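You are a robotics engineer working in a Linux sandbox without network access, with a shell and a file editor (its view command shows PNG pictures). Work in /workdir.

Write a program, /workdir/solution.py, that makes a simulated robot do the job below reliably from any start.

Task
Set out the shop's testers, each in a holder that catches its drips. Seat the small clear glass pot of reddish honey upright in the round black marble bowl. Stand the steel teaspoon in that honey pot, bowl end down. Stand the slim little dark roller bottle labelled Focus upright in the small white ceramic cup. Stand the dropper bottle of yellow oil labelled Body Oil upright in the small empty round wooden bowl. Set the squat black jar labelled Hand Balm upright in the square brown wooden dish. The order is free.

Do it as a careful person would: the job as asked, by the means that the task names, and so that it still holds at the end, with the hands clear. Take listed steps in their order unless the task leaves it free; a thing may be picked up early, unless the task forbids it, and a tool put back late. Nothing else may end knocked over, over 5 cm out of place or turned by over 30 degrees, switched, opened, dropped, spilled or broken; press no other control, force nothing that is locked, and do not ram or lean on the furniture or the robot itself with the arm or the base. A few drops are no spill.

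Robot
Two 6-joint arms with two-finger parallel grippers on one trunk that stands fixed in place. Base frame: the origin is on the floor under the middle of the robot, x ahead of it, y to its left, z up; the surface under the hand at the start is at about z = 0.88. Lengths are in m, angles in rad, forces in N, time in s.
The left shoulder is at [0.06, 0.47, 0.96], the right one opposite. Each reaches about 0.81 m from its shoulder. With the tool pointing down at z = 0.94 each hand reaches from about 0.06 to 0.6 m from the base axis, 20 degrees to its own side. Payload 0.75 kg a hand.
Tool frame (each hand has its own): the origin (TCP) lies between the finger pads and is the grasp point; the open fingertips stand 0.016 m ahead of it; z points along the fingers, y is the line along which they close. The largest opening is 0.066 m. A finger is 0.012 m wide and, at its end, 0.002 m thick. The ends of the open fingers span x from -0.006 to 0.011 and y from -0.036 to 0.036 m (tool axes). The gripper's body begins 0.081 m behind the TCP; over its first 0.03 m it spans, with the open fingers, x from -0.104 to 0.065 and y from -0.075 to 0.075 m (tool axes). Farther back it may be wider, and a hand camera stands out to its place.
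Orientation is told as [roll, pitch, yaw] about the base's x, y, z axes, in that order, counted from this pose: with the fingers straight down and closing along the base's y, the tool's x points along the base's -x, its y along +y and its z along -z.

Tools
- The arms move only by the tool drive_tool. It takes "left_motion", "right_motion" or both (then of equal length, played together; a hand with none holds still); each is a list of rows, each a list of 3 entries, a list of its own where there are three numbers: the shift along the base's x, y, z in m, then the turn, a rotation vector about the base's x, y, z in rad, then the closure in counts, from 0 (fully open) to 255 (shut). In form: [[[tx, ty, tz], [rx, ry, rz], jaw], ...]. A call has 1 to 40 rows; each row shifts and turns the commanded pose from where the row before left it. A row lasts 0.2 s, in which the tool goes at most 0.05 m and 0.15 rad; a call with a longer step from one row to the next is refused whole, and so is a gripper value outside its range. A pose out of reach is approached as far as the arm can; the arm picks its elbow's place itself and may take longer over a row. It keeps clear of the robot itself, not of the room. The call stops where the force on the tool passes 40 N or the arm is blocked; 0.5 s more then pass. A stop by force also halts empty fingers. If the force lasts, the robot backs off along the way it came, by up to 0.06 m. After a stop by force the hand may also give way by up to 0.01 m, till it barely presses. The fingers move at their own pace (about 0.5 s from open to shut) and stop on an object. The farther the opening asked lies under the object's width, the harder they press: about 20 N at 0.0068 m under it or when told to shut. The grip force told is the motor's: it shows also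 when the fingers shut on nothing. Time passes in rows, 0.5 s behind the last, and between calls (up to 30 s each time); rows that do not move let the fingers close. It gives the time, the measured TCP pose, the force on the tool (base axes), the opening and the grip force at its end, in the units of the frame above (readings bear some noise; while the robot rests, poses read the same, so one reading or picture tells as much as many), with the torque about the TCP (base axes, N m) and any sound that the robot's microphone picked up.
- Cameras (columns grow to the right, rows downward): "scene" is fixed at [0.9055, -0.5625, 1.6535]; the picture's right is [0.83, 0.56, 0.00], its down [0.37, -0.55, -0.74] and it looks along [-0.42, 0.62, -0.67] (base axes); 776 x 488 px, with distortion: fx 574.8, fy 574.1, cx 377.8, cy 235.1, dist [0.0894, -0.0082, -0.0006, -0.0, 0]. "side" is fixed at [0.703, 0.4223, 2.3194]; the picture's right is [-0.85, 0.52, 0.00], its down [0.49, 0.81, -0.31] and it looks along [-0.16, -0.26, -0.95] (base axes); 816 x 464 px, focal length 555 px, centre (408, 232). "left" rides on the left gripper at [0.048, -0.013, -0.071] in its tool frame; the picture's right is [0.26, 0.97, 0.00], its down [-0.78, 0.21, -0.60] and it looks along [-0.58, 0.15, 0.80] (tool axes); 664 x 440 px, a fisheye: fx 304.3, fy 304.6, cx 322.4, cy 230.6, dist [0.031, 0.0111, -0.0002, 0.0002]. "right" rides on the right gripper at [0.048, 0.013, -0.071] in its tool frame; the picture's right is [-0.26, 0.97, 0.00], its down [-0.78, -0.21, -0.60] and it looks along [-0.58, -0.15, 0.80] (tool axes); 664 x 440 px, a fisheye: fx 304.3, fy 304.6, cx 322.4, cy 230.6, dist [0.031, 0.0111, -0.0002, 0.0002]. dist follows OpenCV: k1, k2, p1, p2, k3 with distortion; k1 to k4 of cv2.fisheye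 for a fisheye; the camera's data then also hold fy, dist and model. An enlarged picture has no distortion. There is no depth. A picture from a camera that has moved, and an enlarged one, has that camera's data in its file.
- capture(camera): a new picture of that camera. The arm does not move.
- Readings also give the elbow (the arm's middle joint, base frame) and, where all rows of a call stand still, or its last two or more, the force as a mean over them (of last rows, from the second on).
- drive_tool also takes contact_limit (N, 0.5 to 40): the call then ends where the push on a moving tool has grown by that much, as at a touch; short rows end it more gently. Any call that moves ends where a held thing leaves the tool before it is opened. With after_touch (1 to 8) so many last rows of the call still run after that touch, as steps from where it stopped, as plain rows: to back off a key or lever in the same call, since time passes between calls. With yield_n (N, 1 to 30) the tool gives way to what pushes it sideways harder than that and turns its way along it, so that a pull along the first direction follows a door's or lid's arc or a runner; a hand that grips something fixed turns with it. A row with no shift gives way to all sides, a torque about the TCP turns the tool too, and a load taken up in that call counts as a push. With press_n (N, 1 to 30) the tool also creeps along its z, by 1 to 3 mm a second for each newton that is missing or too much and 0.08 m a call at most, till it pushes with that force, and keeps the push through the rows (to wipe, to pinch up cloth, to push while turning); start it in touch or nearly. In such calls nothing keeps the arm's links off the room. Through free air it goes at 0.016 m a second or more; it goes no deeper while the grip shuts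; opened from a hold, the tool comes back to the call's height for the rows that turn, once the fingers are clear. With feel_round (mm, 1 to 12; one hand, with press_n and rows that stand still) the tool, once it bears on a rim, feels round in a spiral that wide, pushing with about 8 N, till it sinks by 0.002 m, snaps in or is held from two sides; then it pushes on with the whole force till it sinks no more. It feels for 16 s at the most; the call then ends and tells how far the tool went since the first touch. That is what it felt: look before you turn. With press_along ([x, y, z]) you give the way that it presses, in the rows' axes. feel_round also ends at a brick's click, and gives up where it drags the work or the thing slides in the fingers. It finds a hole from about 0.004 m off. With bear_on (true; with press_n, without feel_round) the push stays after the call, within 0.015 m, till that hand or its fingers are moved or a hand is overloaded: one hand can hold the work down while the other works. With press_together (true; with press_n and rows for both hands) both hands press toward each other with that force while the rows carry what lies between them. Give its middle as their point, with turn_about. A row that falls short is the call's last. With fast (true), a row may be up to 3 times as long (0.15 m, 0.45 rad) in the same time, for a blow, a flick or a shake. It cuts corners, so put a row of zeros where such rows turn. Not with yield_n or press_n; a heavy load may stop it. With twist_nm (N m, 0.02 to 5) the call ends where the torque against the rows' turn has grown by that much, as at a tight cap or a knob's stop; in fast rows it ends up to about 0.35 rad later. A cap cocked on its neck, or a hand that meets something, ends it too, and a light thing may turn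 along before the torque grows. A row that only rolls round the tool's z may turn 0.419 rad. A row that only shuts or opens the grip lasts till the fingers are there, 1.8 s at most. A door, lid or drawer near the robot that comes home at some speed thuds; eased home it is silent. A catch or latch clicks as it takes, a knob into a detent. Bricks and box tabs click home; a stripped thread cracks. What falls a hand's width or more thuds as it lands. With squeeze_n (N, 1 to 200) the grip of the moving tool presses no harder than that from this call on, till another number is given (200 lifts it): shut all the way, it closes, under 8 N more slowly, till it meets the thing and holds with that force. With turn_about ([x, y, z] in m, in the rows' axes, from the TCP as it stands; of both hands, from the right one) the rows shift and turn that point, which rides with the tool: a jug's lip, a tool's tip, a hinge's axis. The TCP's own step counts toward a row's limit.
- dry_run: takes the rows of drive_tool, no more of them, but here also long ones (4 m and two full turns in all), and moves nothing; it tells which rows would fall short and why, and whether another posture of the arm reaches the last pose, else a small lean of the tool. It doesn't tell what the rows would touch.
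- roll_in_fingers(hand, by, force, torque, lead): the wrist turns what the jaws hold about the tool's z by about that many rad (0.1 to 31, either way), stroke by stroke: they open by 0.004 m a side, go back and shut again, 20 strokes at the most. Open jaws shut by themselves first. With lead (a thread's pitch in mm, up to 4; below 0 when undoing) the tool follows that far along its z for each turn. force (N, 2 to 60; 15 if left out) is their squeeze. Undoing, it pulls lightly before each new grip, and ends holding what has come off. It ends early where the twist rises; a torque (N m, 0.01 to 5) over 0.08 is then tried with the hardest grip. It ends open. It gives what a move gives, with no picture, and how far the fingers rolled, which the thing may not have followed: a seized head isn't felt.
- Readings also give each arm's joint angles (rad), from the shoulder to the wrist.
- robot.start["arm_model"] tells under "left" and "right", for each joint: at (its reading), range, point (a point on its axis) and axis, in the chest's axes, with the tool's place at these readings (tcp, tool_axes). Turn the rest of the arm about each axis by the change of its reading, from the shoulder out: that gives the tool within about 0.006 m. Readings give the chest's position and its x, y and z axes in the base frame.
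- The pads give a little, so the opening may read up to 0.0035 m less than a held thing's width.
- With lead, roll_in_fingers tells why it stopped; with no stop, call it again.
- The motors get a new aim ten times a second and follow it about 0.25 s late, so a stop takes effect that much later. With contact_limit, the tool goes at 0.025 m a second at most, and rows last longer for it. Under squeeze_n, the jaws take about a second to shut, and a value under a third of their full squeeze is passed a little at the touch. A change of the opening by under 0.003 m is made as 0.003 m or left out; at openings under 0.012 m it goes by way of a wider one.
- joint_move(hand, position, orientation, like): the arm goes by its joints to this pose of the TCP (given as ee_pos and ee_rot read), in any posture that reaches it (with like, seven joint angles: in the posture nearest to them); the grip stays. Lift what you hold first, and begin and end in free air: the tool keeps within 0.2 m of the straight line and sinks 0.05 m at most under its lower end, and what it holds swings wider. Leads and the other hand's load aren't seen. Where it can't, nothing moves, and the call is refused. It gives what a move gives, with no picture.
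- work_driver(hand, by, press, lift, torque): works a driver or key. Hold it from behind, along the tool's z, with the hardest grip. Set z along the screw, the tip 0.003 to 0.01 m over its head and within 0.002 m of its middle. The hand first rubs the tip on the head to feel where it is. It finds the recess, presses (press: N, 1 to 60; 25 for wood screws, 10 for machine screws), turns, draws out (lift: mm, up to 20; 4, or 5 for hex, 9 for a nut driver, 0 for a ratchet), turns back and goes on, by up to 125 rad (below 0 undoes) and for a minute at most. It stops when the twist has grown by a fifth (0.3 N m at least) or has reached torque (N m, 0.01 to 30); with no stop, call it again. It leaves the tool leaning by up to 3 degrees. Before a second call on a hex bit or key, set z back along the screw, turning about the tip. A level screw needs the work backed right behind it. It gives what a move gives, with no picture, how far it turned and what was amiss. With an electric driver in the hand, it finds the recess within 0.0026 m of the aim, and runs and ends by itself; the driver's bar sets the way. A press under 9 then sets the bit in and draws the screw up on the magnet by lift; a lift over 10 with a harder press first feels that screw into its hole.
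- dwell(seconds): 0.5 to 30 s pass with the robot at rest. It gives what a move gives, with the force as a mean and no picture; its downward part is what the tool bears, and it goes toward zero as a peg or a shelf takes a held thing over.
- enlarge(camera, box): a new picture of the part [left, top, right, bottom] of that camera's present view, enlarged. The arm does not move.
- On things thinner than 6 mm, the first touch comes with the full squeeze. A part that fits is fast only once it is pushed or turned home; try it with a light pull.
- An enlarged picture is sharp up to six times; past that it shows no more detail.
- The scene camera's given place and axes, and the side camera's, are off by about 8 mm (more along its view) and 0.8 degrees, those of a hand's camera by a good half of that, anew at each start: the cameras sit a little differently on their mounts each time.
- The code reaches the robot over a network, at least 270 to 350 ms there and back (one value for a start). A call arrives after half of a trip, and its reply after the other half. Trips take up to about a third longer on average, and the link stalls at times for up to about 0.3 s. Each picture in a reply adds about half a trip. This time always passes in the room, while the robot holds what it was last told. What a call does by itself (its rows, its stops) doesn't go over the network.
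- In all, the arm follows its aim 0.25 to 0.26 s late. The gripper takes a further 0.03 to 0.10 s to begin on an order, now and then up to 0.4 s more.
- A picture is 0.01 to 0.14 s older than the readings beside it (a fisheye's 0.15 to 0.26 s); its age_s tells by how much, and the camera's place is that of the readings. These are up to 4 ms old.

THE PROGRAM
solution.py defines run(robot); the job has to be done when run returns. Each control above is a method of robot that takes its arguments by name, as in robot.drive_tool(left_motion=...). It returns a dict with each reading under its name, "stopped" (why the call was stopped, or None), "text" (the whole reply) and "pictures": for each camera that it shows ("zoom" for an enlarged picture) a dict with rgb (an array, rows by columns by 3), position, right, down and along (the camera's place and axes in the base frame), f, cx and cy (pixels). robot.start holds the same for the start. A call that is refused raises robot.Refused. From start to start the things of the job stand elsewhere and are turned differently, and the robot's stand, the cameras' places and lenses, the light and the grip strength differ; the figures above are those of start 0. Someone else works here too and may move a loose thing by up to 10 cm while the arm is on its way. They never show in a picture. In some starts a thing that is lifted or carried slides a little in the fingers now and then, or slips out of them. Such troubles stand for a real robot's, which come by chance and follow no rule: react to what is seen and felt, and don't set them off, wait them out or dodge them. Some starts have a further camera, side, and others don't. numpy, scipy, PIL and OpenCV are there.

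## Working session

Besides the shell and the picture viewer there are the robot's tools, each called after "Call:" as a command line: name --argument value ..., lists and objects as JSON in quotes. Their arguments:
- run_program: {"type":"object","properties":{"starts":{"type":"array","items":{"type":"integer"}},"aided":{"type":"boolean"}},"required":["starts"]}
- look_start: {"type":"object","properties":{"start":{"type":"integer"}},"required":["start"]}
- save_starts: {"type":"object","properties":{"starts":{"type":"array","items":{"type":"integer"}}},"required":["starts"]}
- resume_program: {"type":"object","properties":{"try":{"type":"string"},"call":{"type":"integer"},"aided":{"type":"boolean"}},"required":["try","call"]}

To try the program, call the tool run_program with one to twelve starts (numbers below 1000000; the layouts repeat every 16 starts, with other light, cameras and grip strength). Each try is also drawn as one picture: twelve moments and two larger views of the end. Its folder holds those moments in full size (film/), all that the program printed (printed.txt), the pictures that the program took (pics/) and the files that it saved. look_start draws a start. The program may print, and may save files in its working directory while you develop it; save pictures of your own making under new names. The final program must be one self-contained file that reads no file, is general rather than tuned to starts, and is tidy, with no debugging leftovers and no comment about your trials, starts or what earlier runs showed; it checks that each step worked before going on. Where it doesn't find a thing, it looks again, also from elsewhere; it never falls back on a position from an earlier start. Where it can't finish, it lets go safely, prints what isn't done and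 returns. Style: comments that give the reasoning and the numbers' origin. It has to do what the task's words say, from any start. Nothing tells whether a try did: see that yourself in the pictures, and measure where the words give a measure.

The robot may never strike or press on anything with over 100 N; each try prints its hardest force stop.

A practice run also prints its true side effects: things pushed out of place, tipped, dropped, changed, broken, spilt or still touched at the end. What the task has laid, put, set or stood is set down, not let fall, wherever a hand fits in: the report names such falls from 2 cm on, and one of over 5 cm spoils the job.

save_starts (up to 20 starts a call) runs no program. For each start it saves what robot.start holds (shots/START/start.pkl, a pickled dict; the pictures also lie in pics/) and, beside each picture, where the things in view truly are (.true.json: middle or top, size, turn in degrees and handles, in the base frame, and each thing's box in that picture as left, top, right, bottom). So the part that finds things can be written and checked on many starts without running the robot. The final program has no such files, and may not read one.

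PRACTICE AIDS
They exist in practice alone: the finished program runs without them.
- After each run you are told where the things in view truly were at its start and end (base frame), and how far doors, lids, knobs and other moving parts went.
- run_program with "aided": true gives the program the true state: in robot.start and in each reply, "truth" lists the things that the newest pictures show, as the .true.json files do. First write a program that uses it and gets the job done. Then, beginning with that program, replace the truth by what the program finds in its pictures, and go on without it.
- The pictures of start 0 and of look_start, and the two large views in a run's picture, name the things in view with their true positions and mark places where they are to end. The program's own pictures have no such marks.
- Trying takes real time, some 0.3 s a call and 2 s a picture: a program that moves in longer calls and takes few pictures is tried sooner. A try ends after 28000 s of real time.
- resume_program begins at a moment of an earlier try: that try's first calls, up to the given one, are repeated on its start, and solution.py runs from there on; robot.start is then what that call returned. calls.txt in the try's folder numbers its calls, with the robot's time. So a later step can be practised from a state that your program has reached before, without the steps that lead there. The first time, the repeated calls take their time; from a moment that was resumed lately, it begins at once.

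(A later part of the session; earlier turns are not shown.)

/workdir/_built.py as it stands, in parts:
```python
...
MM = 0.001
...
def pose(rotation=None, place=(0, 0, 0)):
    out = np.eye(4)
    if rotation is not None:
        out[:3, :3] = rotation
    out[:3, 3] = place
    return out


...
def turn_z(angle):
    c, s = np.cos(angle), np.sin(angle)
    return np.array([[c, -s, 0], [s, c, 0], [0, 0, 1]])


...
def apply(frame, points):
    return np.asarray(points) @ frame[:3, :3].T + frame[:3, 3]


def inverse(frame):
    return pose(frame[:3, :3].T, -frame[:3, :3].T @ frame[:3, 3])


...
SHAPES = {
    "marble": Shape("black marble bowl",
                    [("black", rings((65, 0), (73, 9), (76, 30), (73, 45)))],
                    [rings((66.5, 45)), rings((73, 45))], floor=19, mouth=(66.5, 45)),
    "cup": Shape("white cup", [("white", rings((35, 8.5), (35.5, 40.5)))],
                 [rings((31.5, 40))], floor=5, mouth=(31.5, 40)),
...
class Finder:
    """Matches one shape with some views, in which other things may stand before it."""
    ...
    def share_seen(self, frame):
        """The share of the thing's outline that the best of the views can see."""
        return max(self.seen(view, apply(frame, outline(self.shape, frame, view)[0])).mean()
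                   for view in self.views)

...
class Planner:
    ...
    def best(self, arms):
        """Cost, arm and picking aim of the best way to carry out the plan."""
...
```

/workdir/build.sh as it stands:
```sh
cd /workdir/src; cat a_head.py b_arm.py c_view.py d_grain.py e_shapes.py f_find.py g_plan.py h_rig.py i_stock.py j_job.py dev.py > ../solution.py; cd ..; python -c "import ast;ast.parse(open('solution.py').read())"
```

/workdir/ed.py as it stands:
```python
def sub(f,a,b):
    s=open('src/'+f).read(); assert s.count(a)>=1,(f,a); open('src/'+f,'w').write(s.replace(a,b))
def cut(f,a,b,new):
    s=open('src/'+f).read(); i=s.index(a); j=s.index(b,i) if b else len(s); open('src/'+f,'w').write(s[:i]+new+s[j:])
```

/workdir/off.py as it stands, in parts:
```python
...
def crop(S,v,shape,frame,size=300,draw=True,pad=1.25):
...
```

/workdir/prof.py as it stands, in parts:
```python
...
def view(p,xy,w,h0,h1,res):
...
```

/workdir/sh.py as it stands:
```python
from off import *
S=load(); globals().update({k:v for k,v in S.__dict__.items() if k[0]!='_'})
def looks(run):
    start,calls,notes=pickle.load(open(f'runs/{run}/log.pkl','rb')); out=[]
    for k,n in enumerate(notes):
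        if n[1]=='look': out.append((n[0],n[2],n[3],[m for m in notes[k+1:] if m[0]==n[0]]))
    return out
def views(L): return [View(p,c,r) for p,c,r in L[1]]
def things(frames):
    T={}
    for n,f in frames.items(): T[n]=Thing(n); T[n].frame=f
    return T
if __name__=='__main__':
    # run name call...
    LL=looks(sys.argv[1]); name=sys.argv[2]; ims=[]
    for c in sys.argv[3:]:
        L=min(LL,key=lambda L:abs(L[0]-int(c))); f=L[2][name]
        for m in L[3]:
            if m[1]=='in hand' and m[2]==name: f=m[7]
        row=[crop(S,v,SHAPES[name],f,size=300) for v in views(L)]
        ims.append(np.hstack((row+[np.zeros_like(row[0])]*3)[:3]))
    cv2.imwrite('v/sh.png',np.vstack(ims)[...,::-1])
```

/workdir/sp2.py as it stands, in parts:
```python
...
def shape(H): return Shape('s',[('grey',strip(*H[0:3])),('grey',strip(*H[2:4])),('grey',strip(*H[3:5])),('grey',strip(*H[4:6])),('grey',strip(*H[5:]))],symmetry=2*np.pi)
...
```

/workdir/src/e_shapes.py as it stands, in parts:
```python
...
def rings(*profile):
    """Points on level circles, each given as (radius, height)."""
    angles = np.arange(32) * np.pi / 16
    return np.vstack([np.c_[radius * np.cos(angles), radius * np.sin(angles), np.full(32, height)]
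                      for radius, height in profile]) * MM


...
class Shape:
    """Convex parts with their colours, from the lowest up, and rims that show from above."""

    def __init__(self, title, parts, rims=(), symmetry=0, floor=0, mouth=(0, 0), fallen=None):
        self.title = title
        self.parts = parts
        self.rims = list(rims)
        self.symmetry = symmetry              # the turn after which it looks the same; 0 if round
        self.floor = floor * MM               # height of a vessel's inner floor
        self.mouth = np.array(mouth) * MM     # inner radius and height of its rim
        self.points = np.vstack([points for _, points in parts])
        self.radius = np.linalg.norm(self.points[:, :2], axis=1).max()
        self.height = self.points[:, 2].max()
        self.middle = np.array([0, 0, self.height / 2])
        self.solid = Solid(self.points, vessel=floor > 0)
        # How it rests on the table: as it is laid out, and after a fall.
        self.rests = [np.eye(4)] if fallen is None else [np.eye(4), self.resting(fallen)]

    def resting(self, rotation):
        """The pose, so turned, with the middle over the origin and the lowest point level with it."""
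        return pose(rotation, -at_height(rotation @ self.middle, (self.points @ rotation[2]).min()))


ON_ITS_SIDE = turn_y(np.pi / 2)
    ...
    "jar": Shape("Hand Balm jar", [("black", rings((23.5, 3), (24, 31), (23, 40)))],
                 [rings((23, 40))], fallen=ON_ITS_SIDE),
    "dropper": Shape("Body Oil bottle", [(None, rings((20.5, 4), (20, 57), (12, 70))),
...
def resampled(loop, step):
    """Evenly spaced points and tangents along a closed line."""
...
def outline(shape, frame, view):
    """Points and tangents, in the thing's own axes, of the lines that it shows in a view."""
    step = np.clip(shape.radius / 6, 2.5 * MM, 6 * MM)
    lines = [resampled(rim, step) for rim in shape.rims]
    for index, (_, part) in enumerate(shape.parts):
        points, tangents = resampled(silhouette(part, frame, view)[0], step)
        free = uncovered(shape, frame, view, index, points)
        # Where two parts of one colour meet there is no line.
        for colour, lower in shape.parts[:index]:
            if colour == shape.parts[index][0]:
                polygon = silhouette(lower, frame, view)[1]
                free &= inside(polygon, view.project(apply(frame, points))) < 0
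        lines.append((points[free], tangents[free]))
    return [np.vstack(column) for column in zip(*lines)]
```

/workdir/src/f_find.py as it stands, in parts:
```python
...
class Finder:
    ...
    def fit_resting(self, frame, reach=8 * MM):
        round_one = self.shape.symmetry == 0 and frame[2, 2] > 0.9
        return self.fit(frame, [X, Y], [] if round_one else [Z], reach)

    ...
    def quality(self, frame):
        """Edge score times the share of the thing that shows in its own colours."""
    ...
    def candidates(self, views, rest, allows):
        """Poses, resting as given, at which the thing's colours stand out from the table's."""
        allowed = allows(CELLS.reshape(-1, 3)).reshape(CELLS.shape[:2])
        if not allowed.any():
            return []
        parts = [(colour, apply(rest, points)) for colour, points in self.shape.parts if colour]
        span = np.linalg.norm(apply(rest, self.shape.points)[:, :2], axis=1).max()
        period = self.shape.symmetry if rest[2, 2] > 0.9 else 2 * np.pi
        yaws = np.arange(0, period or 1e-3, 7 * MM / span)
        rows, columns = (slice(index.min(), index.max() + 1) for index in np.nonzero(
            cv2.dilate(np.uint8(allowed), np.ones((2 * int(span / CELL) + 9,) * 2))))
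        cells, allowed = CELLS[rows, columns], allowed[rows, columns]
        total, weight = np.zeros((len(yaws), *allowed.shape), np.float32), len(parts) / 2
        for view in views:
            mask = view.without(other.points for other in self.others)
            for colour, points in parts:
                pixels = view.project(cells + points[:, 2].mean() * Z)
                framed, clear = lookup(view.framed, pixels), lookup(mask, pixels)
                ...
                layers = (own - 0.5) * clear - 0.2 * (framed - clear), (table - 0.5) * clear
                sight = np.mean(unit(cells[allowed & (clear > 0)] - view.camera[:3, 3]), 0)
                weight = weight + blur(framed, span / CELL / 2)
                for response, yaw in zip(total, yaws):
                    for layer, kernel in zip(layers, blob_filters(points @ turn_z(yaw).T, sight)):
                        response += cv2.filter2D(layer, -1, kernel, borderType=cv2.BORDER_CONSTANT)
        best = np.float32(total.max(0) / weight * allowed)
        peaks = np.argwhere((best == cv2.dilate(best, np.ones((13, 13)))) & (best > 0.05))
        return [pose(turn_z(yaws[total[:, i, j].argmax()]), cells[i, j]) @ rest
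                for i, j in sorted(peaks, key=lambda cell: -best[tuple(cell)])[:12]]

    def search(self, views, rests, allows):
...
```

Call:
run_program --starts '[103,104,105,106]'

```text
start 103: the program ran to its end; ended at 2531 s after 992 calls; force stops 0; side effects: salve tipped; honey pot tipped; spilled 39 ml or g; honey pot was dropped, not set down; something was spilt; glass honey pot was let fall 8 cm into its place; picture: runs/014_start103/film.png
truly, at the start (base frame, m): glass honey pot middle [0.359, 0.029, 0.914], turned 50.0 degrees; black marble bowl top [0.499, 0.064, 0.899], turned 100.0 degrees; roller bottle middle [0.33, -0.12, 0.909], turned -90.0 degrees; cup top [0.469, -0.127, 0.885], turned -179.0 degrees; dropper bottle middle [0.34, 0.13, 0.923], turned -90.0 degrees; small bowl top [0.412, 0.272, 0.887], turned -153.0 degrees; hand balm jar middle [0.31, -0.23, 0.899], turned -90.0 degrees; square wooden dish top [0.469, -0.258, 0.886], turned 143.0 degrees; teaspoon middle [0.278, -0.048, 0.887], turned 80.0 degrees; honey pot top [0.359, 0.029, 0.885], turned 50.0 degrees; carved pedestal tray middle [0.811, 0.241, 0.984], turned -120.0 degrees; dropper cap middle [0.34, 0.13, 0.944], turned -90.0 degrees; small black cap middle [0.33, -0.12, 0.94], turned -90.0 degrees; salve jar lid middle [0.31, -0.23, 0.915], turned -90.0 degrees; white ceramic cup middle [0.469, -0.127, 0.9], turned -179.0 degrees; small wooden bowl middle [0.412, 0.272, 0.901], turned -153.0 degrees
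truly, at the end (base frame, m): glass honey pot middle [0.351, 0.023, 0.91], turned 104.0 degrees; black marble bowl top [0.499, 0.064, 0.899], turned 100.0 degrees; roller bottle middle [0.469, -0.127, 0.914], turned -102.0 degrees; cup top [0.469, -0.127, 0.885], turned -179.0 degrees; dropper bottle middle [0.411, 0.272, 0.93], turned -119.0 degrees; small bowl top [0.412, 0.272, 0.887], turned -153.0 degrees; hand balm jar middle [0.468, -0.258, 0.908], turned -57.0 degrees; square wooden dish top [0.468, -0.257, 0.886], turned 143.0 degrees; teaspoon middle [0.279, -0.048, 0.887], turned 80.0 degrees; honey pot top [0.377, 0.034, 0.908], turned 104.0 degrees; carved pedestal tray middle [0.811, 0.241, 0.984], turned -120.0 degrees; dropper cap middle [0.411, 0.272, 0.951], turned -119.0 degrees; small wooden bowl middle [0.412, 0.272, 0.901], turned -153.0 degrees; small black cap middle [0.469, -0.127, 0.945], turned -102.0 degrees; salve jar lid middle [0.468, -0.258, 0.892], turned -57.0 degrees; white ceramic cup middle [0.469, -0.127, 0.9], turned -179.0 degrees
Looking again: test drop.
Looking again: test drop.
Looking again: test drop.
Looking again: test drop.
Looking again: the honey pot is not to be seen.
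Looking again: the Hand Balm jar has been moved.
Looking again: the honey pot is not to be seen.
Looking again: the honey pot is not to be seen.
Looking again: the honey pot is not to be seen.
Looking again: the honey pot is not to be seen.
Looking again: the honey pot is not to be seen.
Looking again: the honey pot is not to be seen.
Looking again: the honey pot is not to be seen.
Looking again: the honey pot is not to be seen.
Looking again: the honey pot is not to be seen.
Looking again: the honey pot is not to be seen.
Not done: the honey pot is not seen standing in the black marble bowl.
Not done: the teaspoon is not seen standing in the honey pot.

start 104: the program ran to its end; ended at 1625 s after 848 calls; force stops 0; side effects: small bowl tipped; small bowl was pushed out of place; body oil was dropped, not set down; picture: runs/014_start104/film.png
truly, at the start (base frame, m): glass honey pot middle [0.379, -0.002, 0.914], turned -94.0 degrees; black marble bowl top [0.5, 0.05, 0.899], turned -90.0 degrees; roller bottle middle [0.33, -0.07, 0.909], turned -90.0 degrees; cup top [0.484, -0.084, 0.885], turned -117.0 degrees; dropper bottle middle [0.34, 0.18, 0.923], turned -90.0 degrees; small bowl top [0.445, 0.208, 0.887], turned -152.0 degrees; hand balm jar middle [0.31, -0.18, 0.899], turned -90.0 degrees; square wooden dish top [0.513, -0.215, 0.886], turned 147.0 degrees; teaspoon middle [0.28, 0.017, 0.887], turned 86.0 degrees; honey pot top [0.379, -0.002, 0.885], turned -94.0 degrees; carved pedestal tray middle [0.811, 0.291, 0.984], turned -120.0 degrees; dropper cap middle [0.34, 0.18, 0.944], turned -90.0 degrees; salve jar lid middle [0.31, -0.18, 0.915], turned -90.0 degrees; small black cap middle [0.33, -0.07, 0.94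], turned -90.0 degrees; white ceramic cup middle [0.484, -0.084, 0.9], turned -117.0 degrees; small wooden bowl middle [0.445, 0.208, 0.901], turned -152.0 degrees
truly, at the end (base frame, m): glass honey pot middle [0.499, 0.051, 0.933], turned -113.0 degrees; black marble bowl top [0.5, 0.05, 0.899], turned -90.0 degrees; roller bottle middle [0.483, -0.085, 0.914], turned -115.0 degrees; cup top [0.484, -0.084, 0.885], turned -117.0 degrees; dropper bottle middle [0.414, 0.199, 0.932], turned -80.0 degrees; small bowl top [0.434, 0.205, 0.902], turned -148.0 degrees; hand balm jar middle [0.512, -0.216, 0.905], turned -108.0 degrees; square wooden dish top [0.513, -0.215, 0.886], turned 147.0 degrees; teaspoon middle [0.52, 0.048, 0.959], turned 171.0 degrees; honey pot top [0.499, 0.051, 0.904], turned -113.0 degrees; carved pedestal tray middle [0.811, 0.291, 0.984], turned -120.0 degrees; dropper cap middle [0.425, 0.202, 0.949], turned -80.0 degrees; small wooden bowl middle [0.425, 0.202, 0.912], turned -148.0 degrees; small black cap middle [0.483, -0.085, 0.945], turned -115.0 degrees; salve jar lid middle [0.512, -0.216, 0.921], turned -108.0 degrees; white ceramic cup middle [0.484, -0.084, 0.9], turned -117.0 degrees
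Looking again: test drop.
Looking again: test drop.
Looking again: test drop.
Looking again: test drop.
Looking again: the Body Oil bottle is not to be seen.
Looking again: the Body Oil bottle is not to be seen.
Looking again: the Body Oil bottle is not to be seen.
Looking again: the Body Oil bottle is not to be seen.
Looking again: the Body Oil bottle is not to be seen.
Looking again: test drop.
Not done: the Body Oil bottle is not seen standing in the wooden bowl.

start 105: the program ran to its end; ended at 1079 s after 708 calls; force stops 0; side effects: salve tipped; picture: runs/014_start105/film.png
truly, at the start (base frame, m): glass honey pot middle [0.339, 0.085, 0.914], turned 72.0 degrees; black marble bowl top [0.463, 0.053, 0.899], turned 89.0 degrees; roller bottle middle [0.33, -0.07, 0.909], turned -90.0 degrees; cup top [0.408, -0.108, 0.885], turned -143.0 degrees; dropper bottle middle [0.34, 0.18, 0.923], turned -90.0 degrees; small bowl top [0.451, 0.208, 0.887], turned -75.0 degrees; hand balm jar middle [0.31, -0.18, 0.899], turned -90.0 degrees; square wooden dish top [0.412, -0.314, 0.886], turned 104.0 degrees; teaspoon middle [0.305, 0.007, 0.887], turned 0.0 degrees; honey pot top [0.339, 0.085, 0.885], turned 72.0 degrees; carved pedestal tray middle [0.811, 0.291, 0.984], turned -120.0 degrees; dropper cap middle [0.34, 0.18, 0.944], turned -90.0 degrees; small black cap middle [0.33, -0.07, 0.94], turned -90.0 degrees; salve jar lid middle [0.31, -0.18, 0.915], turned -90.0 degrees; small wooden bowl middle [0.451, 0.208, 0.901], turned -75.0 degrees; white ceramic cup middle [0.408, -0.108, 0.9], turned -143.0 degrees
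truly, at the end (base frame, m): glass honey pot middle [0.462, 0.054, 0.933], turned 28.0 degrees; black marble bowl top [0.463, 0.053, 0.899], turned 89.0 degrees; roller bottle middle [0.404, -0.109, 0.914], turned -108.0 degrees; cup top [0.406, -0.108, 0.885], turned -144.0 degrees; dropper bottle middle [0.452, 0.209, 0.93], turned -77.0 degrees; small bowl top [0.451, 0.208, 0.887], turned -75.0 degrees; hand balm jar middle [0.411, -0.315, 0.908], turned -108.0 degrees; square wooden dish top [0.412, -0.314, 0.886], turned 104.0 degrees; teaspoon middle [0.478, 0.04, 0.959], turned 131.0 degrees; honey pot top [0.462, 0.054, 0.904], turned 28.0 degrees; carved pedestal tray middle [0.811, 0.291, 0.984], turned -120.0 degrees; small black cap middle [0.404, -0.109, 0.945], turned -108.0 degrees; dropper cap middle [0.452, 0.209, 0.951], turned -77.0 degrees; white ceramic cup middle [0.406, -0.108, 0.9], turned -144.0 degrees; salve jar lid middle [0.411, -0.315, 0.892], turned -108.0 degrees; square wooden dish middle [0.412, -0.314, 0.89], turned 104.0 degrees
Looking again: test drop.
Looking again: test drop.
Looking again: test drop.
Looking again: test drop.
Looking again: test drop.
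All five testers stand in their holders.

start 106: the program ran to its end; ended at 1181 s after 709 calls; force stops 0; side effects: none; picture: runs/014_start106/film.png
truly, at the start (base frame, m): glass honey pot middle [0.306, 0.104, 0.914], turned 21.0 degrees; black marble bowl top [0.491, 0.031, 0.899], turned -18.0 degrees; roller bottle middle [0.33, -0.07, 0.909], turned -90.0 degrees; cup top [0.468, -0.115, 0.885], turned -2.0 degrees; dropper bottle middle [0.34, 0.18, 0.923], turned -90.0 degrees; small bowl top [0.442, 0.242, 0.887], turned -125.0 degrees; hand balm jar middle [0.31, -0.18, 0.899], turned -90.0 degrees; square wooden dish top [0.473, -0.261, 0.886], turned 175.0 degrees; teaspoon middle [0.268, -0.041, 0.887], turned 70.0 degrees; honey pot top [0.306, 0.104, 0.885], turned 21.0 degrees; carved pedestal tray middle [0.811, 0.291, 0.984], turned -120.0 degrees; dropper cap middle [0.34, 0.18, 0.944], turned -90.0 degrees; small black cap middle [0.33, -0.07, 0.94], turned -90.0 degrees; salve jar lid middle [0.31, -0.18, 0.915], turned -90.0 degrees; small wooden bowl middle [0.442, 0.242, 0.901], turned -125.0 degrees; black marble bowl middle [0.491, 0.031, 0.902], turned -18.0 degrees
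truly, at the end (base frame, m): glass honey pot middle [0.493, 0.033, 0.933], turned -24.0 degrees; black marble bowl top [0.491, 0.031, 0.899], turned -18.0 degrees; roller bottle middle [0.469, -0.115, 0.914], turned -41.0 degrees; cup top [0.468, -0.115, 0.885], turned -2.0 degrees; dropper bottle middle [0.44, 0.243, 0.93], turned -76.0 degrees; small bowl top [0.442, 0.242, 0.887], turned -125.0 degrees; hand balm jar middle [0.473, -0.261, 0.905], turned -112.0 degrees; square wooden dish top [0.473, -0.261, 0.886], turned 175.0 degrees; teaspoon middle [0.508, 0.047, 0.959], turned -141.0 degrees; honey pot top [0.493, 0.033, 0.904], turned -24.0 degrees; carved pedestal tray middle [0.811, 0.291, 0.984], turned -120.0 degrees; dropper cap middle [0.44, 0.243, 0.951], turned -76.0 degrees; small wooden bowl middle [0.442, 0.242, 0.901], turned -125.0 degrees; small black cap middle [0.469, -0.115, 0.945], turned -41.0 degrees; salve jar lid middle [0.472, -0.261, 0.921], turned -112.0 degrees; white ceramic cup middle [0.468, -0.115, 0.9], turned -2.0 degrees
truly, parts that move: right pine drawer slides from 0 (shut) to 100 (open) mm: 90 at the start, 90 to 90 on the way, 90 at the end
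Looking again: test drop.
Looking again: test drop.
Looking again: test drop.
Looking again: test drop.
Looking again: the teaspoon has been moved.
Looking again: test drop.
Looking again: the fingers have missed the teaspoon.
Looking again: there is no way to take the teaspoon.
Looking again: there is no way to take the teaspoon.
Looking again: there is no way to take the teaspoon.
Not done: the teaspoon has fallen into the honey pot.
```

```bash
cd /workdir; grep -H "slip\|slid\|stopped" runs/*/printed.txt | grep -v "^runs/00[2-3]" | cut -c1-220; python sm.py 014 | cut -c1-330; for r in 103 104 105 106; do python lg.py 014_start$r dropped | tr '\n' ';' | cut -c1-400; echo; done
```

```text
runs/008_start15/printed.txt:Looking again: the right hand was stopped: stopped in row 4 (right hand): the held thing left the tool; the commanded pose is now the measured one.
runs/008_start16/printed.txt:Looking again: the left hand was stopped: stopped in row 5 (left hand): the held thing left the tool; the commanded pose is now the measured one.
runs/008_start16/printed.txt:Looking again: the teaspoon has slid in the fingers.
runs/011_start25/printed.txt:Looking again: the teaspoon has slipped out.
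014_start103 True shots 16  mar91 cup124 woo82 dis65 pot64 jar100 dro75 rol112 spo112
  58 pot l 57.0 q97 !!101 test drop Fpot[0.22, 0.11, 0.09]LOOSE Fpot[0.17, 0.0, 0.1]LOOSE
  139 jar r 45.0 q73 !!187 test drop Fpot[0.23, 0.11, 0.11]LOOSE Fjar[0.01, 0.54, 0.44, -0.1]LOOSE Fpot[0.17, 0.0, 0.1]LOOSE
  226 rol r 18.0 q76 !!267 test drop Fpot[0.22, 0.1, 0.09]LOOSE Frol[0.1, 1.26, 0.13]LOOSE Fpot[0.17, 0.0, 0.11]LOOSE
  306 dro l 40.0 q67 !!347 test drop Fpot[0.2, 0.11, 0.12]LOOSE Fdro[0.11, 0.99, 0.03]LOOSE Fpot[0.16, 0.0, 0.11]LOOSE !!386 the honey pot is not to be seen Fpot[0.22, 0.11, 0.12]LOOSE Fpot[0.16, 0.0, 0.12]LOOSE
  416 jar r [424 moved jar 0.72] !!424 the Hand Balm jar has been moved Fpot[0.24, 0.11, 0.09]LOOSE Fpot[0.18, 0.0, 0.1]LOOSE
  458 rol r 18.0 q87 q89 q74 q64 sink 1.0 Frol[0.92]
  528 dro l 40.0 q61 q80 q83 q89 sink -0.6 Fdro[0.99] !!609 the honey pot is not to be seen Fpot[0.21, 0.11, 0.1]LOOSE Fpot[0.16, 0.0, 0.11]LOOSE
  643 jar r 45.6 q52 q62 q58 sink -1.0 Fjar[0.74, 0.0, 0.24] !!718 the honey pot is not to be seen Fpot[0.22, 0.11, 0.14]LOOSE Fpot[0.19, 0.0, 0.12]LOOSE !!752 the honey pot is not to be seen Fpot[0.22, 0.11, 0.14]LOOSE Fpot[0.18, 0.0, 0.04]LOOSE !!782 the honey pot is not to be seen Fpot[0.22, 0.11, 0.1]LOOSE Fpot[0.18, 0.0, 0.
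  max err [10. 13. 15.] trim fails 1 max trim 6.0
014_start104 True shots 10  mar82 cup99 woo64 dis69 pot69 jar105 dro76 rol105 spo101
  36 pot l 60.9 q96 !!76 test drop Fpot[0.21, 0.74, 0.65, 0.14]LOOSE
  91 jar r 45.5 q97 !!138 test drop Fjar[0.02, 1.17, -0.08]LOOSE
  153 rol r 17.8 q96 q64 !!201 test drop Frol[0.93]
  216 dro l 40.3 q76 !!260 test drop Fwoo[0.0]LOOSE Fdro[0.13]LOOSE Fwoo[0.0]LOOSE Fdro[0.02]LOOSE
  297 pot l 58.4 q95 q79 q80 q88 sink 1.9 Fpot[1.04]
  364 jar r 45.1 q94 q84(@416 o45.8 s5 r-10) q83 sink 0.8 Fjar[1.02]
  438 rol r 16.8 q78 q73 sink 1.9 Frol[0.94] !!495 the Body Oil bottle is not to be seen Fwoo[0.0]LOOSE Fdro[0.13]LOOSE Fwoo[0.0]LOOSE Fdro[0.02]LOOSE !!529 the Body Oil bottle is not to be seen Fwoo[0.0]LOOSE Fdro[0.13]LOOSE Fwoo[0.0]LOOSE Fdro[0.02]LOOSE !!559 the Body Oil bottle is not to be seen Fwoo[0.0]LOOSE Fdro[0.13]LOOS
  649 spo l 5.9 q71 !!693 test drop Fwoo[0.0]LOOSE Fdro[0.13]LOOSE Fspo[1.15, 0.42]LOOSE Fwoo[0.0]LOOSE Fdro[0.0]LOOSE
  733 spo l 5.9 q69 q49 q36 q37 q27 sink -0.7 Fspo[0.13, 0.87] Fwoo[0.0]LOOSE Fdro[0.13]LOOSE Fwoo[0.0]LOOSE Fdro[0.13]LOOSE
  max err [ 7. 11. 16.] trim fails 4 max trim 2.8
014_start105 True shots 10  mar89 cup124 woo81 dis69 pot73 jar108 dro83 rol105 spo89
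  36 pot l 61.2 q87 !!80 test drop Fpot[1.16]
  95 jar r 45.4 q85 !!142 test drop Fjar[0.02, 0.41, 0.42, -0.08]LOOSE
  157 rol r [165 moved jar 0.84] 17.7 q105 !!204 test drop Frol[0.05, 1.29, 0.13]LOOSE
  219 dro l 40.1 q81 q86 !!270 test drop Fdro[1.12]
  285 pot l 58.5 q92 q98 sink -0.1 Fpot[1.02]
  340 jar r 45.4 q69 q80 q66 q59 sink 1.0 Fjar[0.72, 0.0, 0.39]
  424 rol r 17.3 q104 q84 q82 q75 sink 1.0 Frol[0.92]
  495 dro l 40.1 q100 q100 sink 2.0 Fdro[1.02]
  561 spo l 6.1 q75 !!607 test drop Fspo[1.16, 0.48]LOOSE
  623 spo l 5.9 q64 q41 q37 q46 q43 sink -0.1 Fspo[0.17, 0.75]
  max err [ 3.  6. 15.] trim fails 1 max trim 3.6
014_start106 True shots 10  mar95 cup119 woo71 dis68 pot86 jar99 dro76 rol103 spo100
  36 pot l 60.5 q91 !!78 test drop Fpot[1.03]
  93 jar r 45.4 q90 q81 !!149 test drop Fjar[1.19]
  164 rol r 17.9 q93 q102 !!215 test drop Frol[0.08, 0.25, 0.28, 0.93]
  230 dro l 40.0 q64 !!270 test drop Fdro[0.06, 0.84, 0.04]LOOSE
  285 pot l 59.8 q92 q90 sink 1.9 Fpot[1.08]
  339 jar r 45.4 q80 q72 sink 0.7 Fjar[1.14]
  398 rol r 17.6 q80 q56 q49 q51 sink 1.8 Frol[0.9]
  468 dro l 40.0 q64 q80 q88 q88 sink 1.5 Fdro[1.02]
  545 spo r [573 moved spoon 1.00] !!573 the teaspoon has been moved
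  583 spo r 6.2 q78 !!631 test drop Fspo[0.25, 0.32, 0.84]
  648 spo r 0.0 !!679 the fingers have missed the teaspoon Fspo[0.25, 0.27, 0.71]
  691 spo N !!691 there is no way to take the teaspoon
  697 spo N !!697 there is no way to take the teaspoon
  703 spo N !!703 there is no way to take the teaspoon
  max err [ 7.  9. 36.] trim fails 1 max trim 3.4
98 dropped pot 0.0791726149775498 [0.4 0. ];184 dropped jar 0.0560817051907162 [ 0.4 -0.3];264 dropped roller 0.03549640836630563 [ 0.4 -0.1];344 dropped dropper 0.03690545757714758 [0.4 0.2];

73 dropped pot 0.041805267341391006 [ 0.4 -0. ];135 dropped jar 0.04125637937310245 [ 0.4 -0.2];198 dropped roller 0.05604230192808857 [ 0.5 -0.1];257 dropped dropper 0.07632232421091878 [0.4 0.2];690 dropped spoon 0.0424343573895154 [ 0.3 -0. ];

77 dropped pot 0.08002002894006277 [0.4 0.1];139 dropped jar 0.057084286671019835 [ 0.4 -0.3];201 dropped roller 0.040611914564725904 [ 0.3 -0.1];267 dropped dropper 0.04657331415455013 [0.4 0.2];604 dropped spoon 0.08180301838093951 [0.3 0. ];

75 dropped pot 0.07968240649470515 [0.5 0. ];146 dropped jar 0.022900330699549887 [ 0.5 -0.3];212 dropped roller 0.06588702985849737 [ 0.5 -0.1];267 dropped dropper 0.04245734713633931 [0.3 0.2];628 dropped spoon 0.12125436999538797 [0.5 0. ];
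```

```bash
cd /workdir && python lg.py 014_start105 find,searched 140 430 | grep jar | cut -c1-150; cat > t38.py <<'E'
from sh import *
ims=[]
for a in sys.argv[1:]:
    run,name,c=a.split(':'); LL=looks(run); L=min(LL,key=lambda L:abs(L[0]-int(c))); T=things(L[2]); f=T[name].frame
    V=[v for v in views(L) if Finder(SHAPES[name],[v],[]).share_seen(f)>.6][-3:]
    row=[crop(S,v,SHAPES[name],f,size=250,pad=1.5,draw=k) for v in V for k in (0,1)]
    ims.append((255*(np.hstack((row+[np.zeros_like(row[0])]*6)[:6])/255.)**.6).astype(np.uint8))
cv2.imwrite('v/sh.png',np.vstack(ims)[...,::-1])
E
python t38.py 014_start105:jar:125 014_start105:jar:165 014_start105:jar:362 014_start105:jar:370 014_start103:jar:666
```

```text
157 find jar [0.02, 0.41, 0.42, -0.08] False [ 351.1 -210.8  892.1]
165 searched jar 0.84 [ 356.1 -199.   904. ]
424 find jar [0.72, 0.0, 0.39] True [ 410.8 -314.7  886. ]
```

View /workdir/v/sh.png

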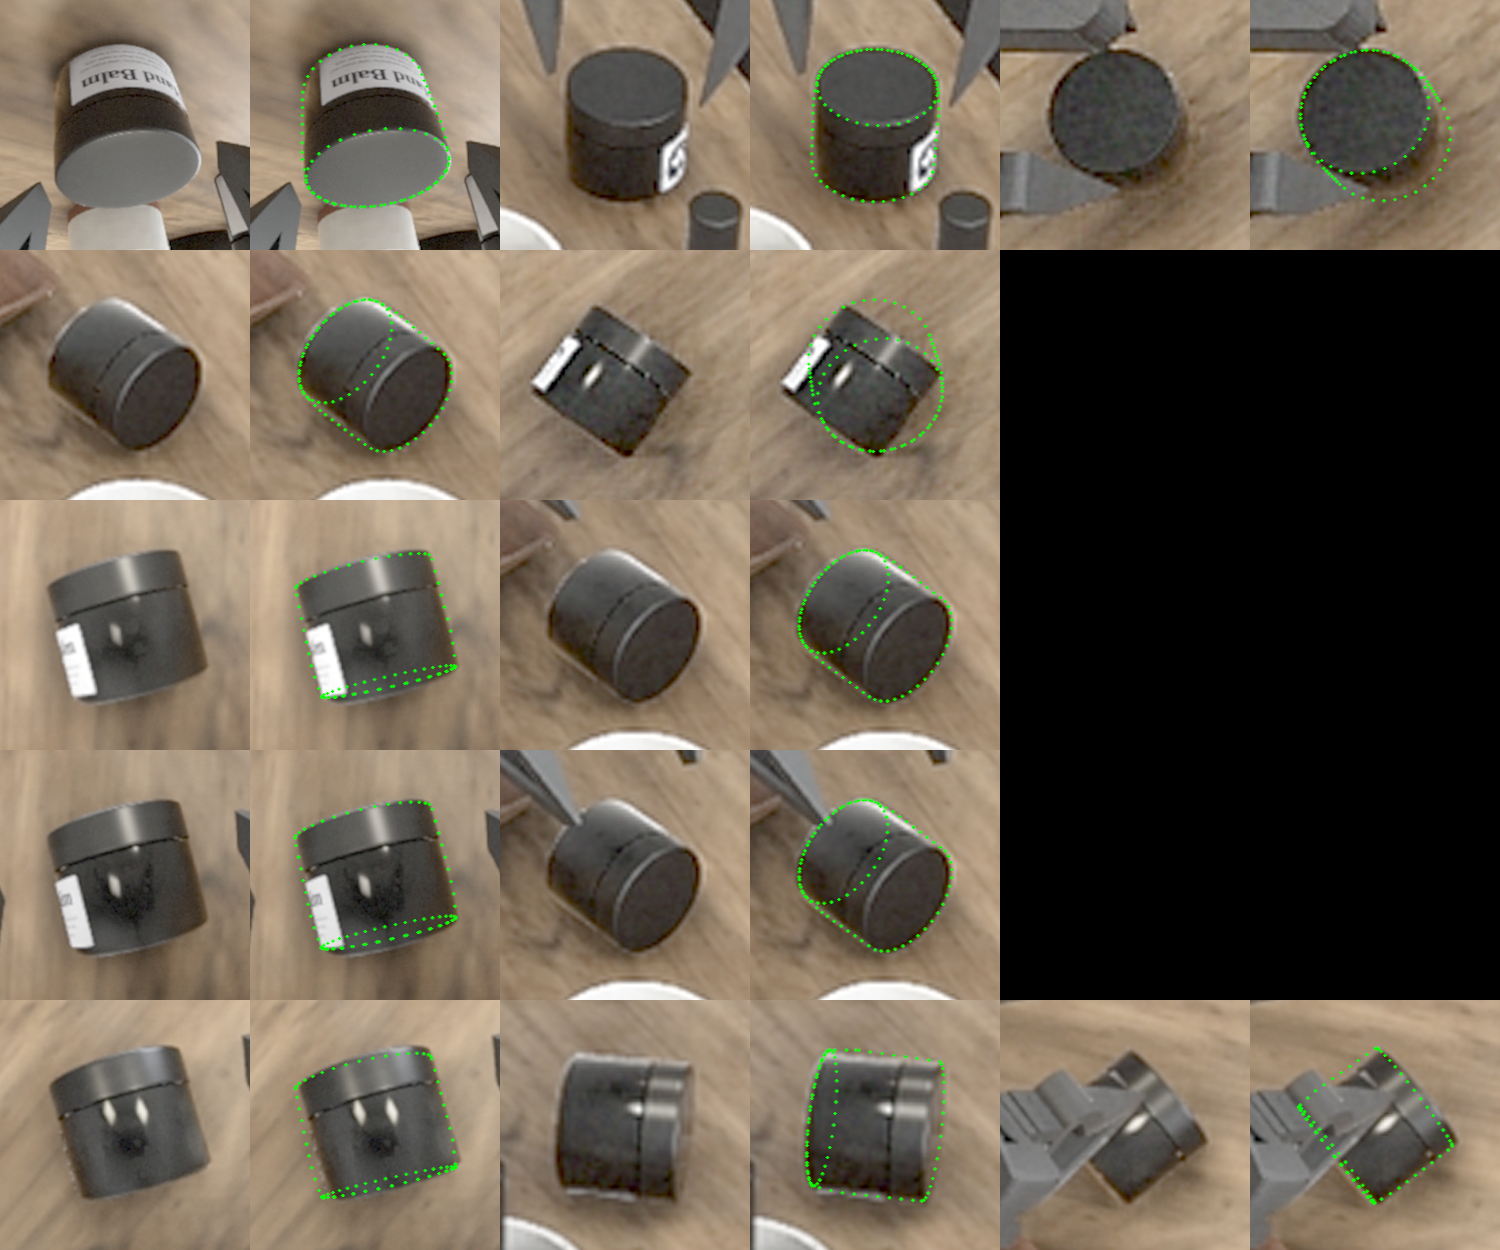

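```bash
cd /workdir && python - <<'E'
from ed import *
sub('e_shapes.py','''    """Convex parts with their colours, from the lowest up, and rims that show from above."""

    def __init__(self, title, parts, rims=(), symmetry=0, floor=0, mouth=(0, 0), fallen=None):
        self.title = title
        self.parts = parts
        self.rims = list(rims)
''','''    """Convex parts with their colours, from the lowest up, and the lines that show on them."""

    def __init__(self, title, parts, rims=(), seams=(), symmetry=0, floor=0, mouth=(0, 0),
                 fallen=None):
        self.title = title
        self.parts = parts
        self.rims = list(rims)                # rings that show from above while it stands
        self.seams = list(seams)              # rings that tell its ends apart while it lies
''')
sub('e_shapes.py','''                 [rings((23, 40))], fallen=ON_ITS_SIDE),''','''                 [rings((23, 40))], [rings((24, 28.5))], fallen=ON_ITS_SIDE),''')
sub('e_shapes.py','''    lines = [resampled(rim, step) for rim in shape.rims]
''','''    if frame[2, 2] > 0.7:
        lines = [resampled(rim, step) for rim in shape.rims]
    else:
        lines, eye = [], apply(inverse(frame), view.camera[:3, 3])
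        for points, tangents in (resampled(seam, step / 2) for seam in shape.seams):
            facing = np.sum(((eye - points) * points)[:, :2], 1) > 0
            lines.append((points[facing], tangents[facing]))
''')
sub('f_find.py','''        period = self.shape.symmetry if rest[2, 2] > 0.9 else 2 * np.pi
        yaws = np.arange(0, period or 1e-3, 7 * MM / span)
''','''        period = (self.shape.symmetry or 1e-3) if rest[2, 2] > 0.9 else 2 * np.pi
        yaws = np.arange(0, period, 7 * MM / span)
''')
sub('f_find.py','''        return [pose(turn_z(yaws[total[:, i, j].argmax()]), cells[i, j]) @ rest
                for i, j in sorted(peaks, key=lambda cell: -best[tuple(cell)])[:12]]
''','''        frames = []
        for i, j in sorted(peaks, key=lambda cell: -best[tuple(cell)])[:12]:
            # Colour alone may not tell which way a thing points, so every likely way is kept.
            response = total[:, i, j]
            frames += [pose(turn_z(yaw), cells[i, j]) @ rest
                       for yaw in yaws[response.argmax()] + np.arange(0, period, np.pi / 4)
                       if np.interp(yaw, yaws, response, period=period) > 0.8 * response.max()]
        return frames[:24]
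''')
E
sh build.sh; cat t33.py; cat > t39.py <<'E'
from sh import *
import time
# lying jar: seam height scan and both directions
for a in sys.argv[1:]:
    run,c=a.split(':'); LL=looks(run); L=min(LL,key=lambda L:abs(L[0]-int(c))); T=things(L[2]); f=T['jar'].frame; V=views(L)
    sh=SHAPES['jar']; F=Finder(sh,V,[t for k,t in T.items() if k!='jar'])
    m=apply(f,sh.middle); g=pose(place=m)@pose(turn_z(np.pi))@pose(place=-m)@f
    out=[]
    for z in (26,27,28,29,30,31):
        sh.seams=[rings((24,z))]
        out.append('%d: %.2f %.2f'%(z,F.quality(F.fit_resting(f,8*MM)),F.quality(F.fit_resting(g,8*MM))))
    print(a,len(V),' | '.join(out))
E
python t39.py 014_start105:219 014_start105:285 014_start105:362 014_start105:370 014_start103:458 014_start103:666
```

```text
# replay find() on logged looks
from sh import *
np.set_printoptions(precision=1,suppress=True,linewidth=200)
ims=[]
for a in sys.argv[1:]:
    run,name,c=a.split(':'); L=[L for L in looks(run) if L[0]==int(c) and any(m[1]=='find' and m[2]==name for m in L[3])][-1]
    st=Stock()
    for k,f in L[2].items():
        t=st.things[k]; t.frame=f; t.lost=k==name; t.seated=k in ERRANDS and f[2,3]>.883 and k!=name
    t=st.things[name]; t.handled=True; V=views(L); t0=time.time(); out=[]
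    S.note=lambda *a: out.append(a[2]) if a[0]=='find' else None
    st.find(t,V,V); print(a,out,t.seated,t.lost,apply(t.frame,t.shape.middle)*1e3,'lean',round(np.degrees(np.arccos(t.frame[2,:3]@ERRANDS[name].up))),round(time.time()-t0))
    V=[v for v in V if Finder(SHAPES[name],[v],[]).share_seen(t.frame)>.6][-2:]
    ims+=[crop(S,v,SHAPES[name],t.frame,size=220,pad=1.6) for v in V]
ims+=[0*ims[0]]*(-len(ims)%6)
cv2.imwrite('v/sh.png',np.vstack([np.hstack(ims[i:i+6]) for i in range(0,len(ims),6)])[...,::-1])
014_start105:219 8 26: 0.56 0.63 | 27: 0.56 0.66 | 28: 0.56 0.75 | 29: 0.56 0.75 | 30: 0.57 0.68 | 31: 0.58 0.64
014_start105:285 8 26: 0.55 0.62 | 27: 0.55 0.64 | 28: 0.55 0.71 | 29: 0.54 0.71 | 30: 0.55 0.65 | 31: 0.56 0.62
014_start105:362 3 26: 0.51 0.62 | 27: 0.52 0.63 | 28: 0.52 0.64 | 29: 0.52 0.67 | 30: 0.52 0.59 | 31: 0.53 0.45
014_start105:370 3 26: 0.55 0.59 | 27: 0.55 0.61 | 28: 0.57 0.67 | 29: 0.57 0.68 | 30: 0.59 0.58 | 31: 0.58 0.54
014_start103:458 16 26: 0.47 0.47 | 27: 0.47 0.48 | 28: 0.47 0.49 | 29: 0.47 0.53 | 30: 0.47 0.56 | 31: 0.47 0.55
014_start103:666 3 26: 0.37 0.31 | 27: 0.37 0.36 | 28: 0.35 0.39 | 29: 0.35 0.46 | 30: 0.37 0.46 | 31: 0.49 0.34
```

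```bash
cd /workdir && python - <<'E'
from ed import *
sub('e_shapes.py','[rings((24, 28.5))]','[rings((24, 29))]')
E
sh build.sh; for r in 009_start100 009_start101 009_start102; do python lg.py $r find | cut -c1-110 | grep -v "True" | tail -8; done; python t33.py 014_start105:jar:157 014_start103:jar:226 009_start101:jar:$(python lg.py 009_start101 find | grep jar | sed -n 2p | cut -d' ' -f1)
```

```text
36 find dish [0.73] False [ 467.5 -349.5  880. ]
36 find pot [0.54] False [364.8  14.8 880. ]
36 find jar [1.05] False [ 310.  -229.2  880. ]
36 find dropper [0.68] False [340.8 129.5 880. ]
36 find roller [1.08] False [ 330. -120.  880.]
36 find spoon [0.97] False [271.7 -39.1 880. ]
221 find roller [0.15, 1.22, 0.15] False [ 331.7 -118.8  880. ]
404 find spoon [1.05, 0.39] False [273.1 -38.6 880. ]
36 find pot [0.5] False [334.   52.3 880. ]
36 find jar [1.08] False [ 309.2 -228.5  880. ]
36 find dropper [0.75] False [336.  132.3 880. ]
36 find roller [1.13] False [ 328. -118.  880.]
36 find spoon [1.02] False [258.3 -22.8 880. ]
159 find jar [0.03, 0.57, -0.06] False [ 387.8 -218.7  904. ]
347 find jar [0.03, 0.55, -0.06] False [ 369.5 -226.8  880. ]
481 find spoon [1.32, 0.28] False [344.8 -13.9 880. ]
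36 find pot [0.56] False [357.2  40.5 880. ]
36 find jar [1.05] False [ 307.2 -229.1  880. ]
36 find dropper [0.78] False [334.8 130.  880. ]
36 find roller [1.14] False [ 326.  -119.5  880. ]
36 find spoon [0.99] False [264.5  18.8 880. ]
93 find pot [0.11, 0.76, 0.07] False [359.7  41.2 880. ]
278 find dropper [0.12, 1.01, 0.17] False [363.5 176.  880. ]
485 find spoon [1.1, 0.37] False [267.2  20.  880. ]
014_start105:jar:157 [[0.02, 0.71, 0.57, -0.08]] False False [ 362.8 -219.7  904. ] lean 90 8Traceback (most recent call last):
  File "/workdir/t33.py", line 6, in <module>
    run,name,c=a.split(':'); L=[L for L in looks(run) if L[0]==int(c) and any(m[1]=='find' and m[2]==name for m in L[3])][-1]
                               ~~~~~~~~~~~~~~~~~~~~~~~~~~~~~~~~~~~~~~~~~~~~~~~~~~~~~~~~~~~~~~~~~~~~~~~~~~~~~~~~~~~~~~~~~~^^^^
IndexError: list index out of range
```

View /workdir/v/sh.png

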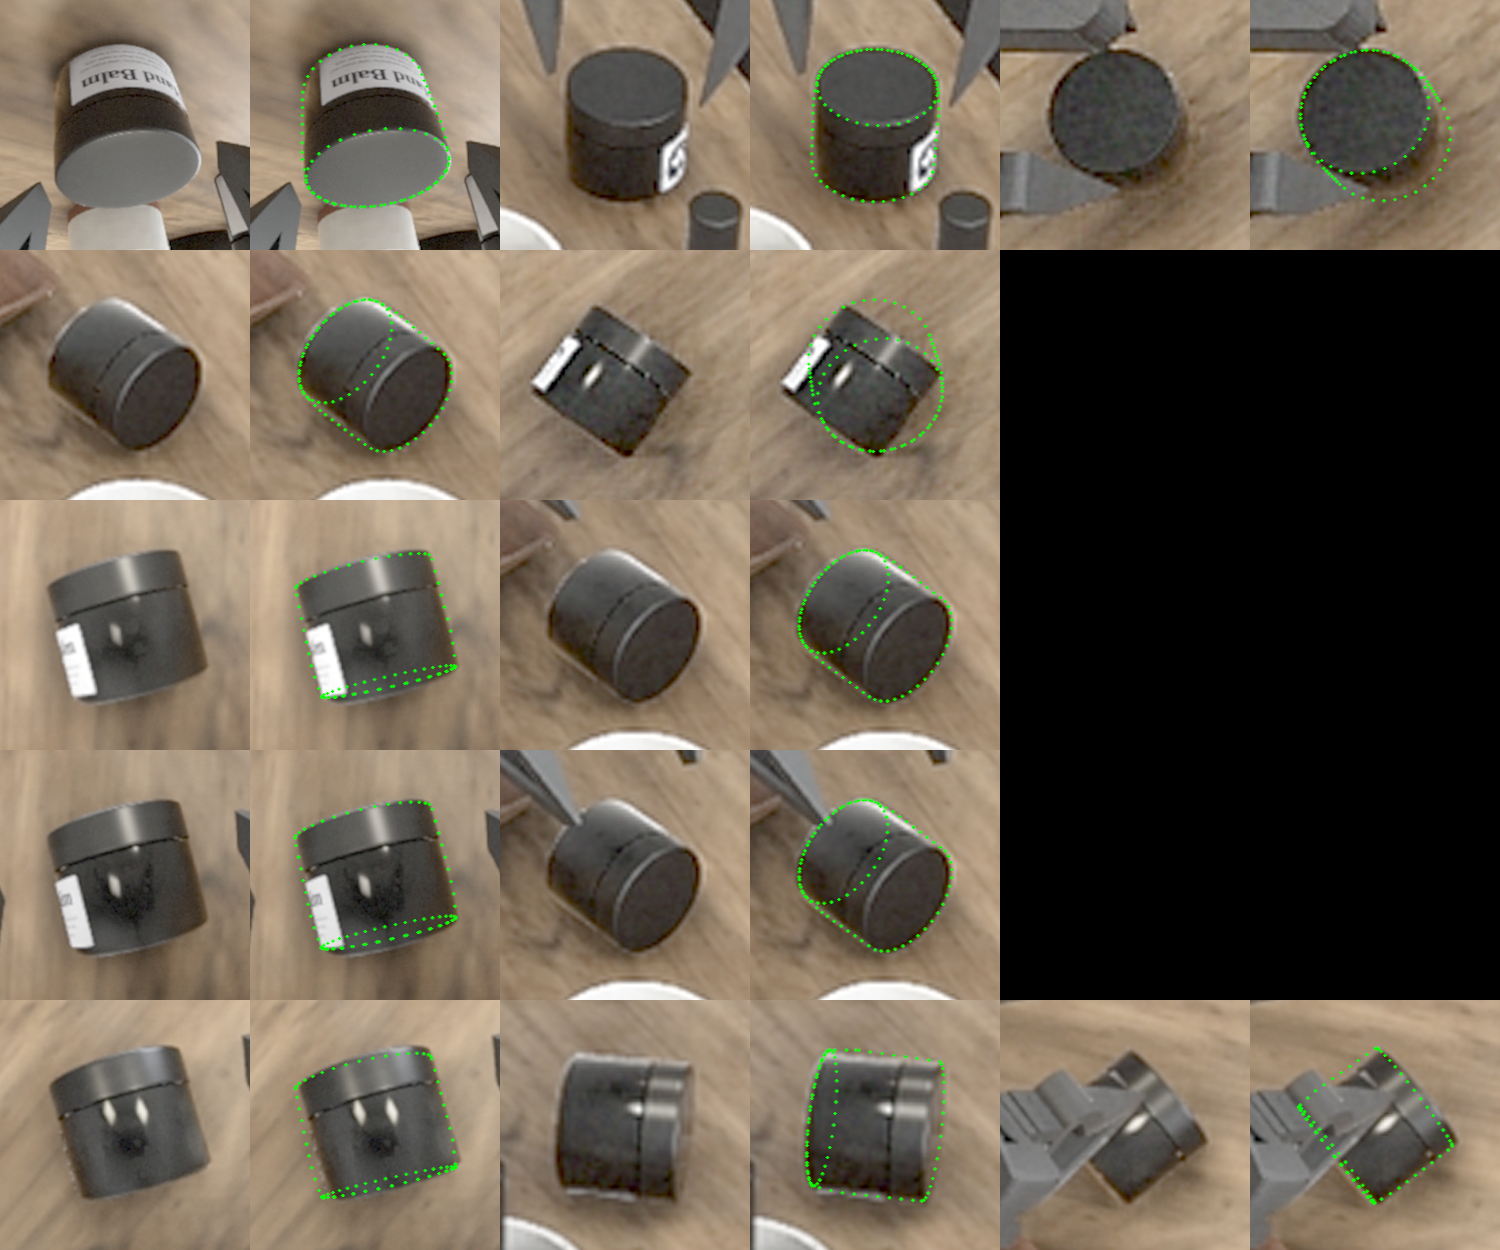

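```bash
cd /workdir && c=$(python lg.py 014_start103 find | grep jar | sed -n 2p | cut -d' ' -f1); python t33.py 014_start105:jar:157 014_start103:jar:$c 009_start101:jar:159
```

```text
014_start105:jar:157 [[0.02, 0.71, 0.57, -0.08]] False False [ 362.8 -219.7  904. ] lean 90 8
014_start103:jar:204 [[0.01, 0.58, 0.45, -0.09]] False False [ 379.2 -214.3  904. ] lean 90 9
009_start101:jar:159 [[0.03, 0.53, 0.44, -0.06]] False False [ 372.  -228.8  900. ] lean 0 7
```

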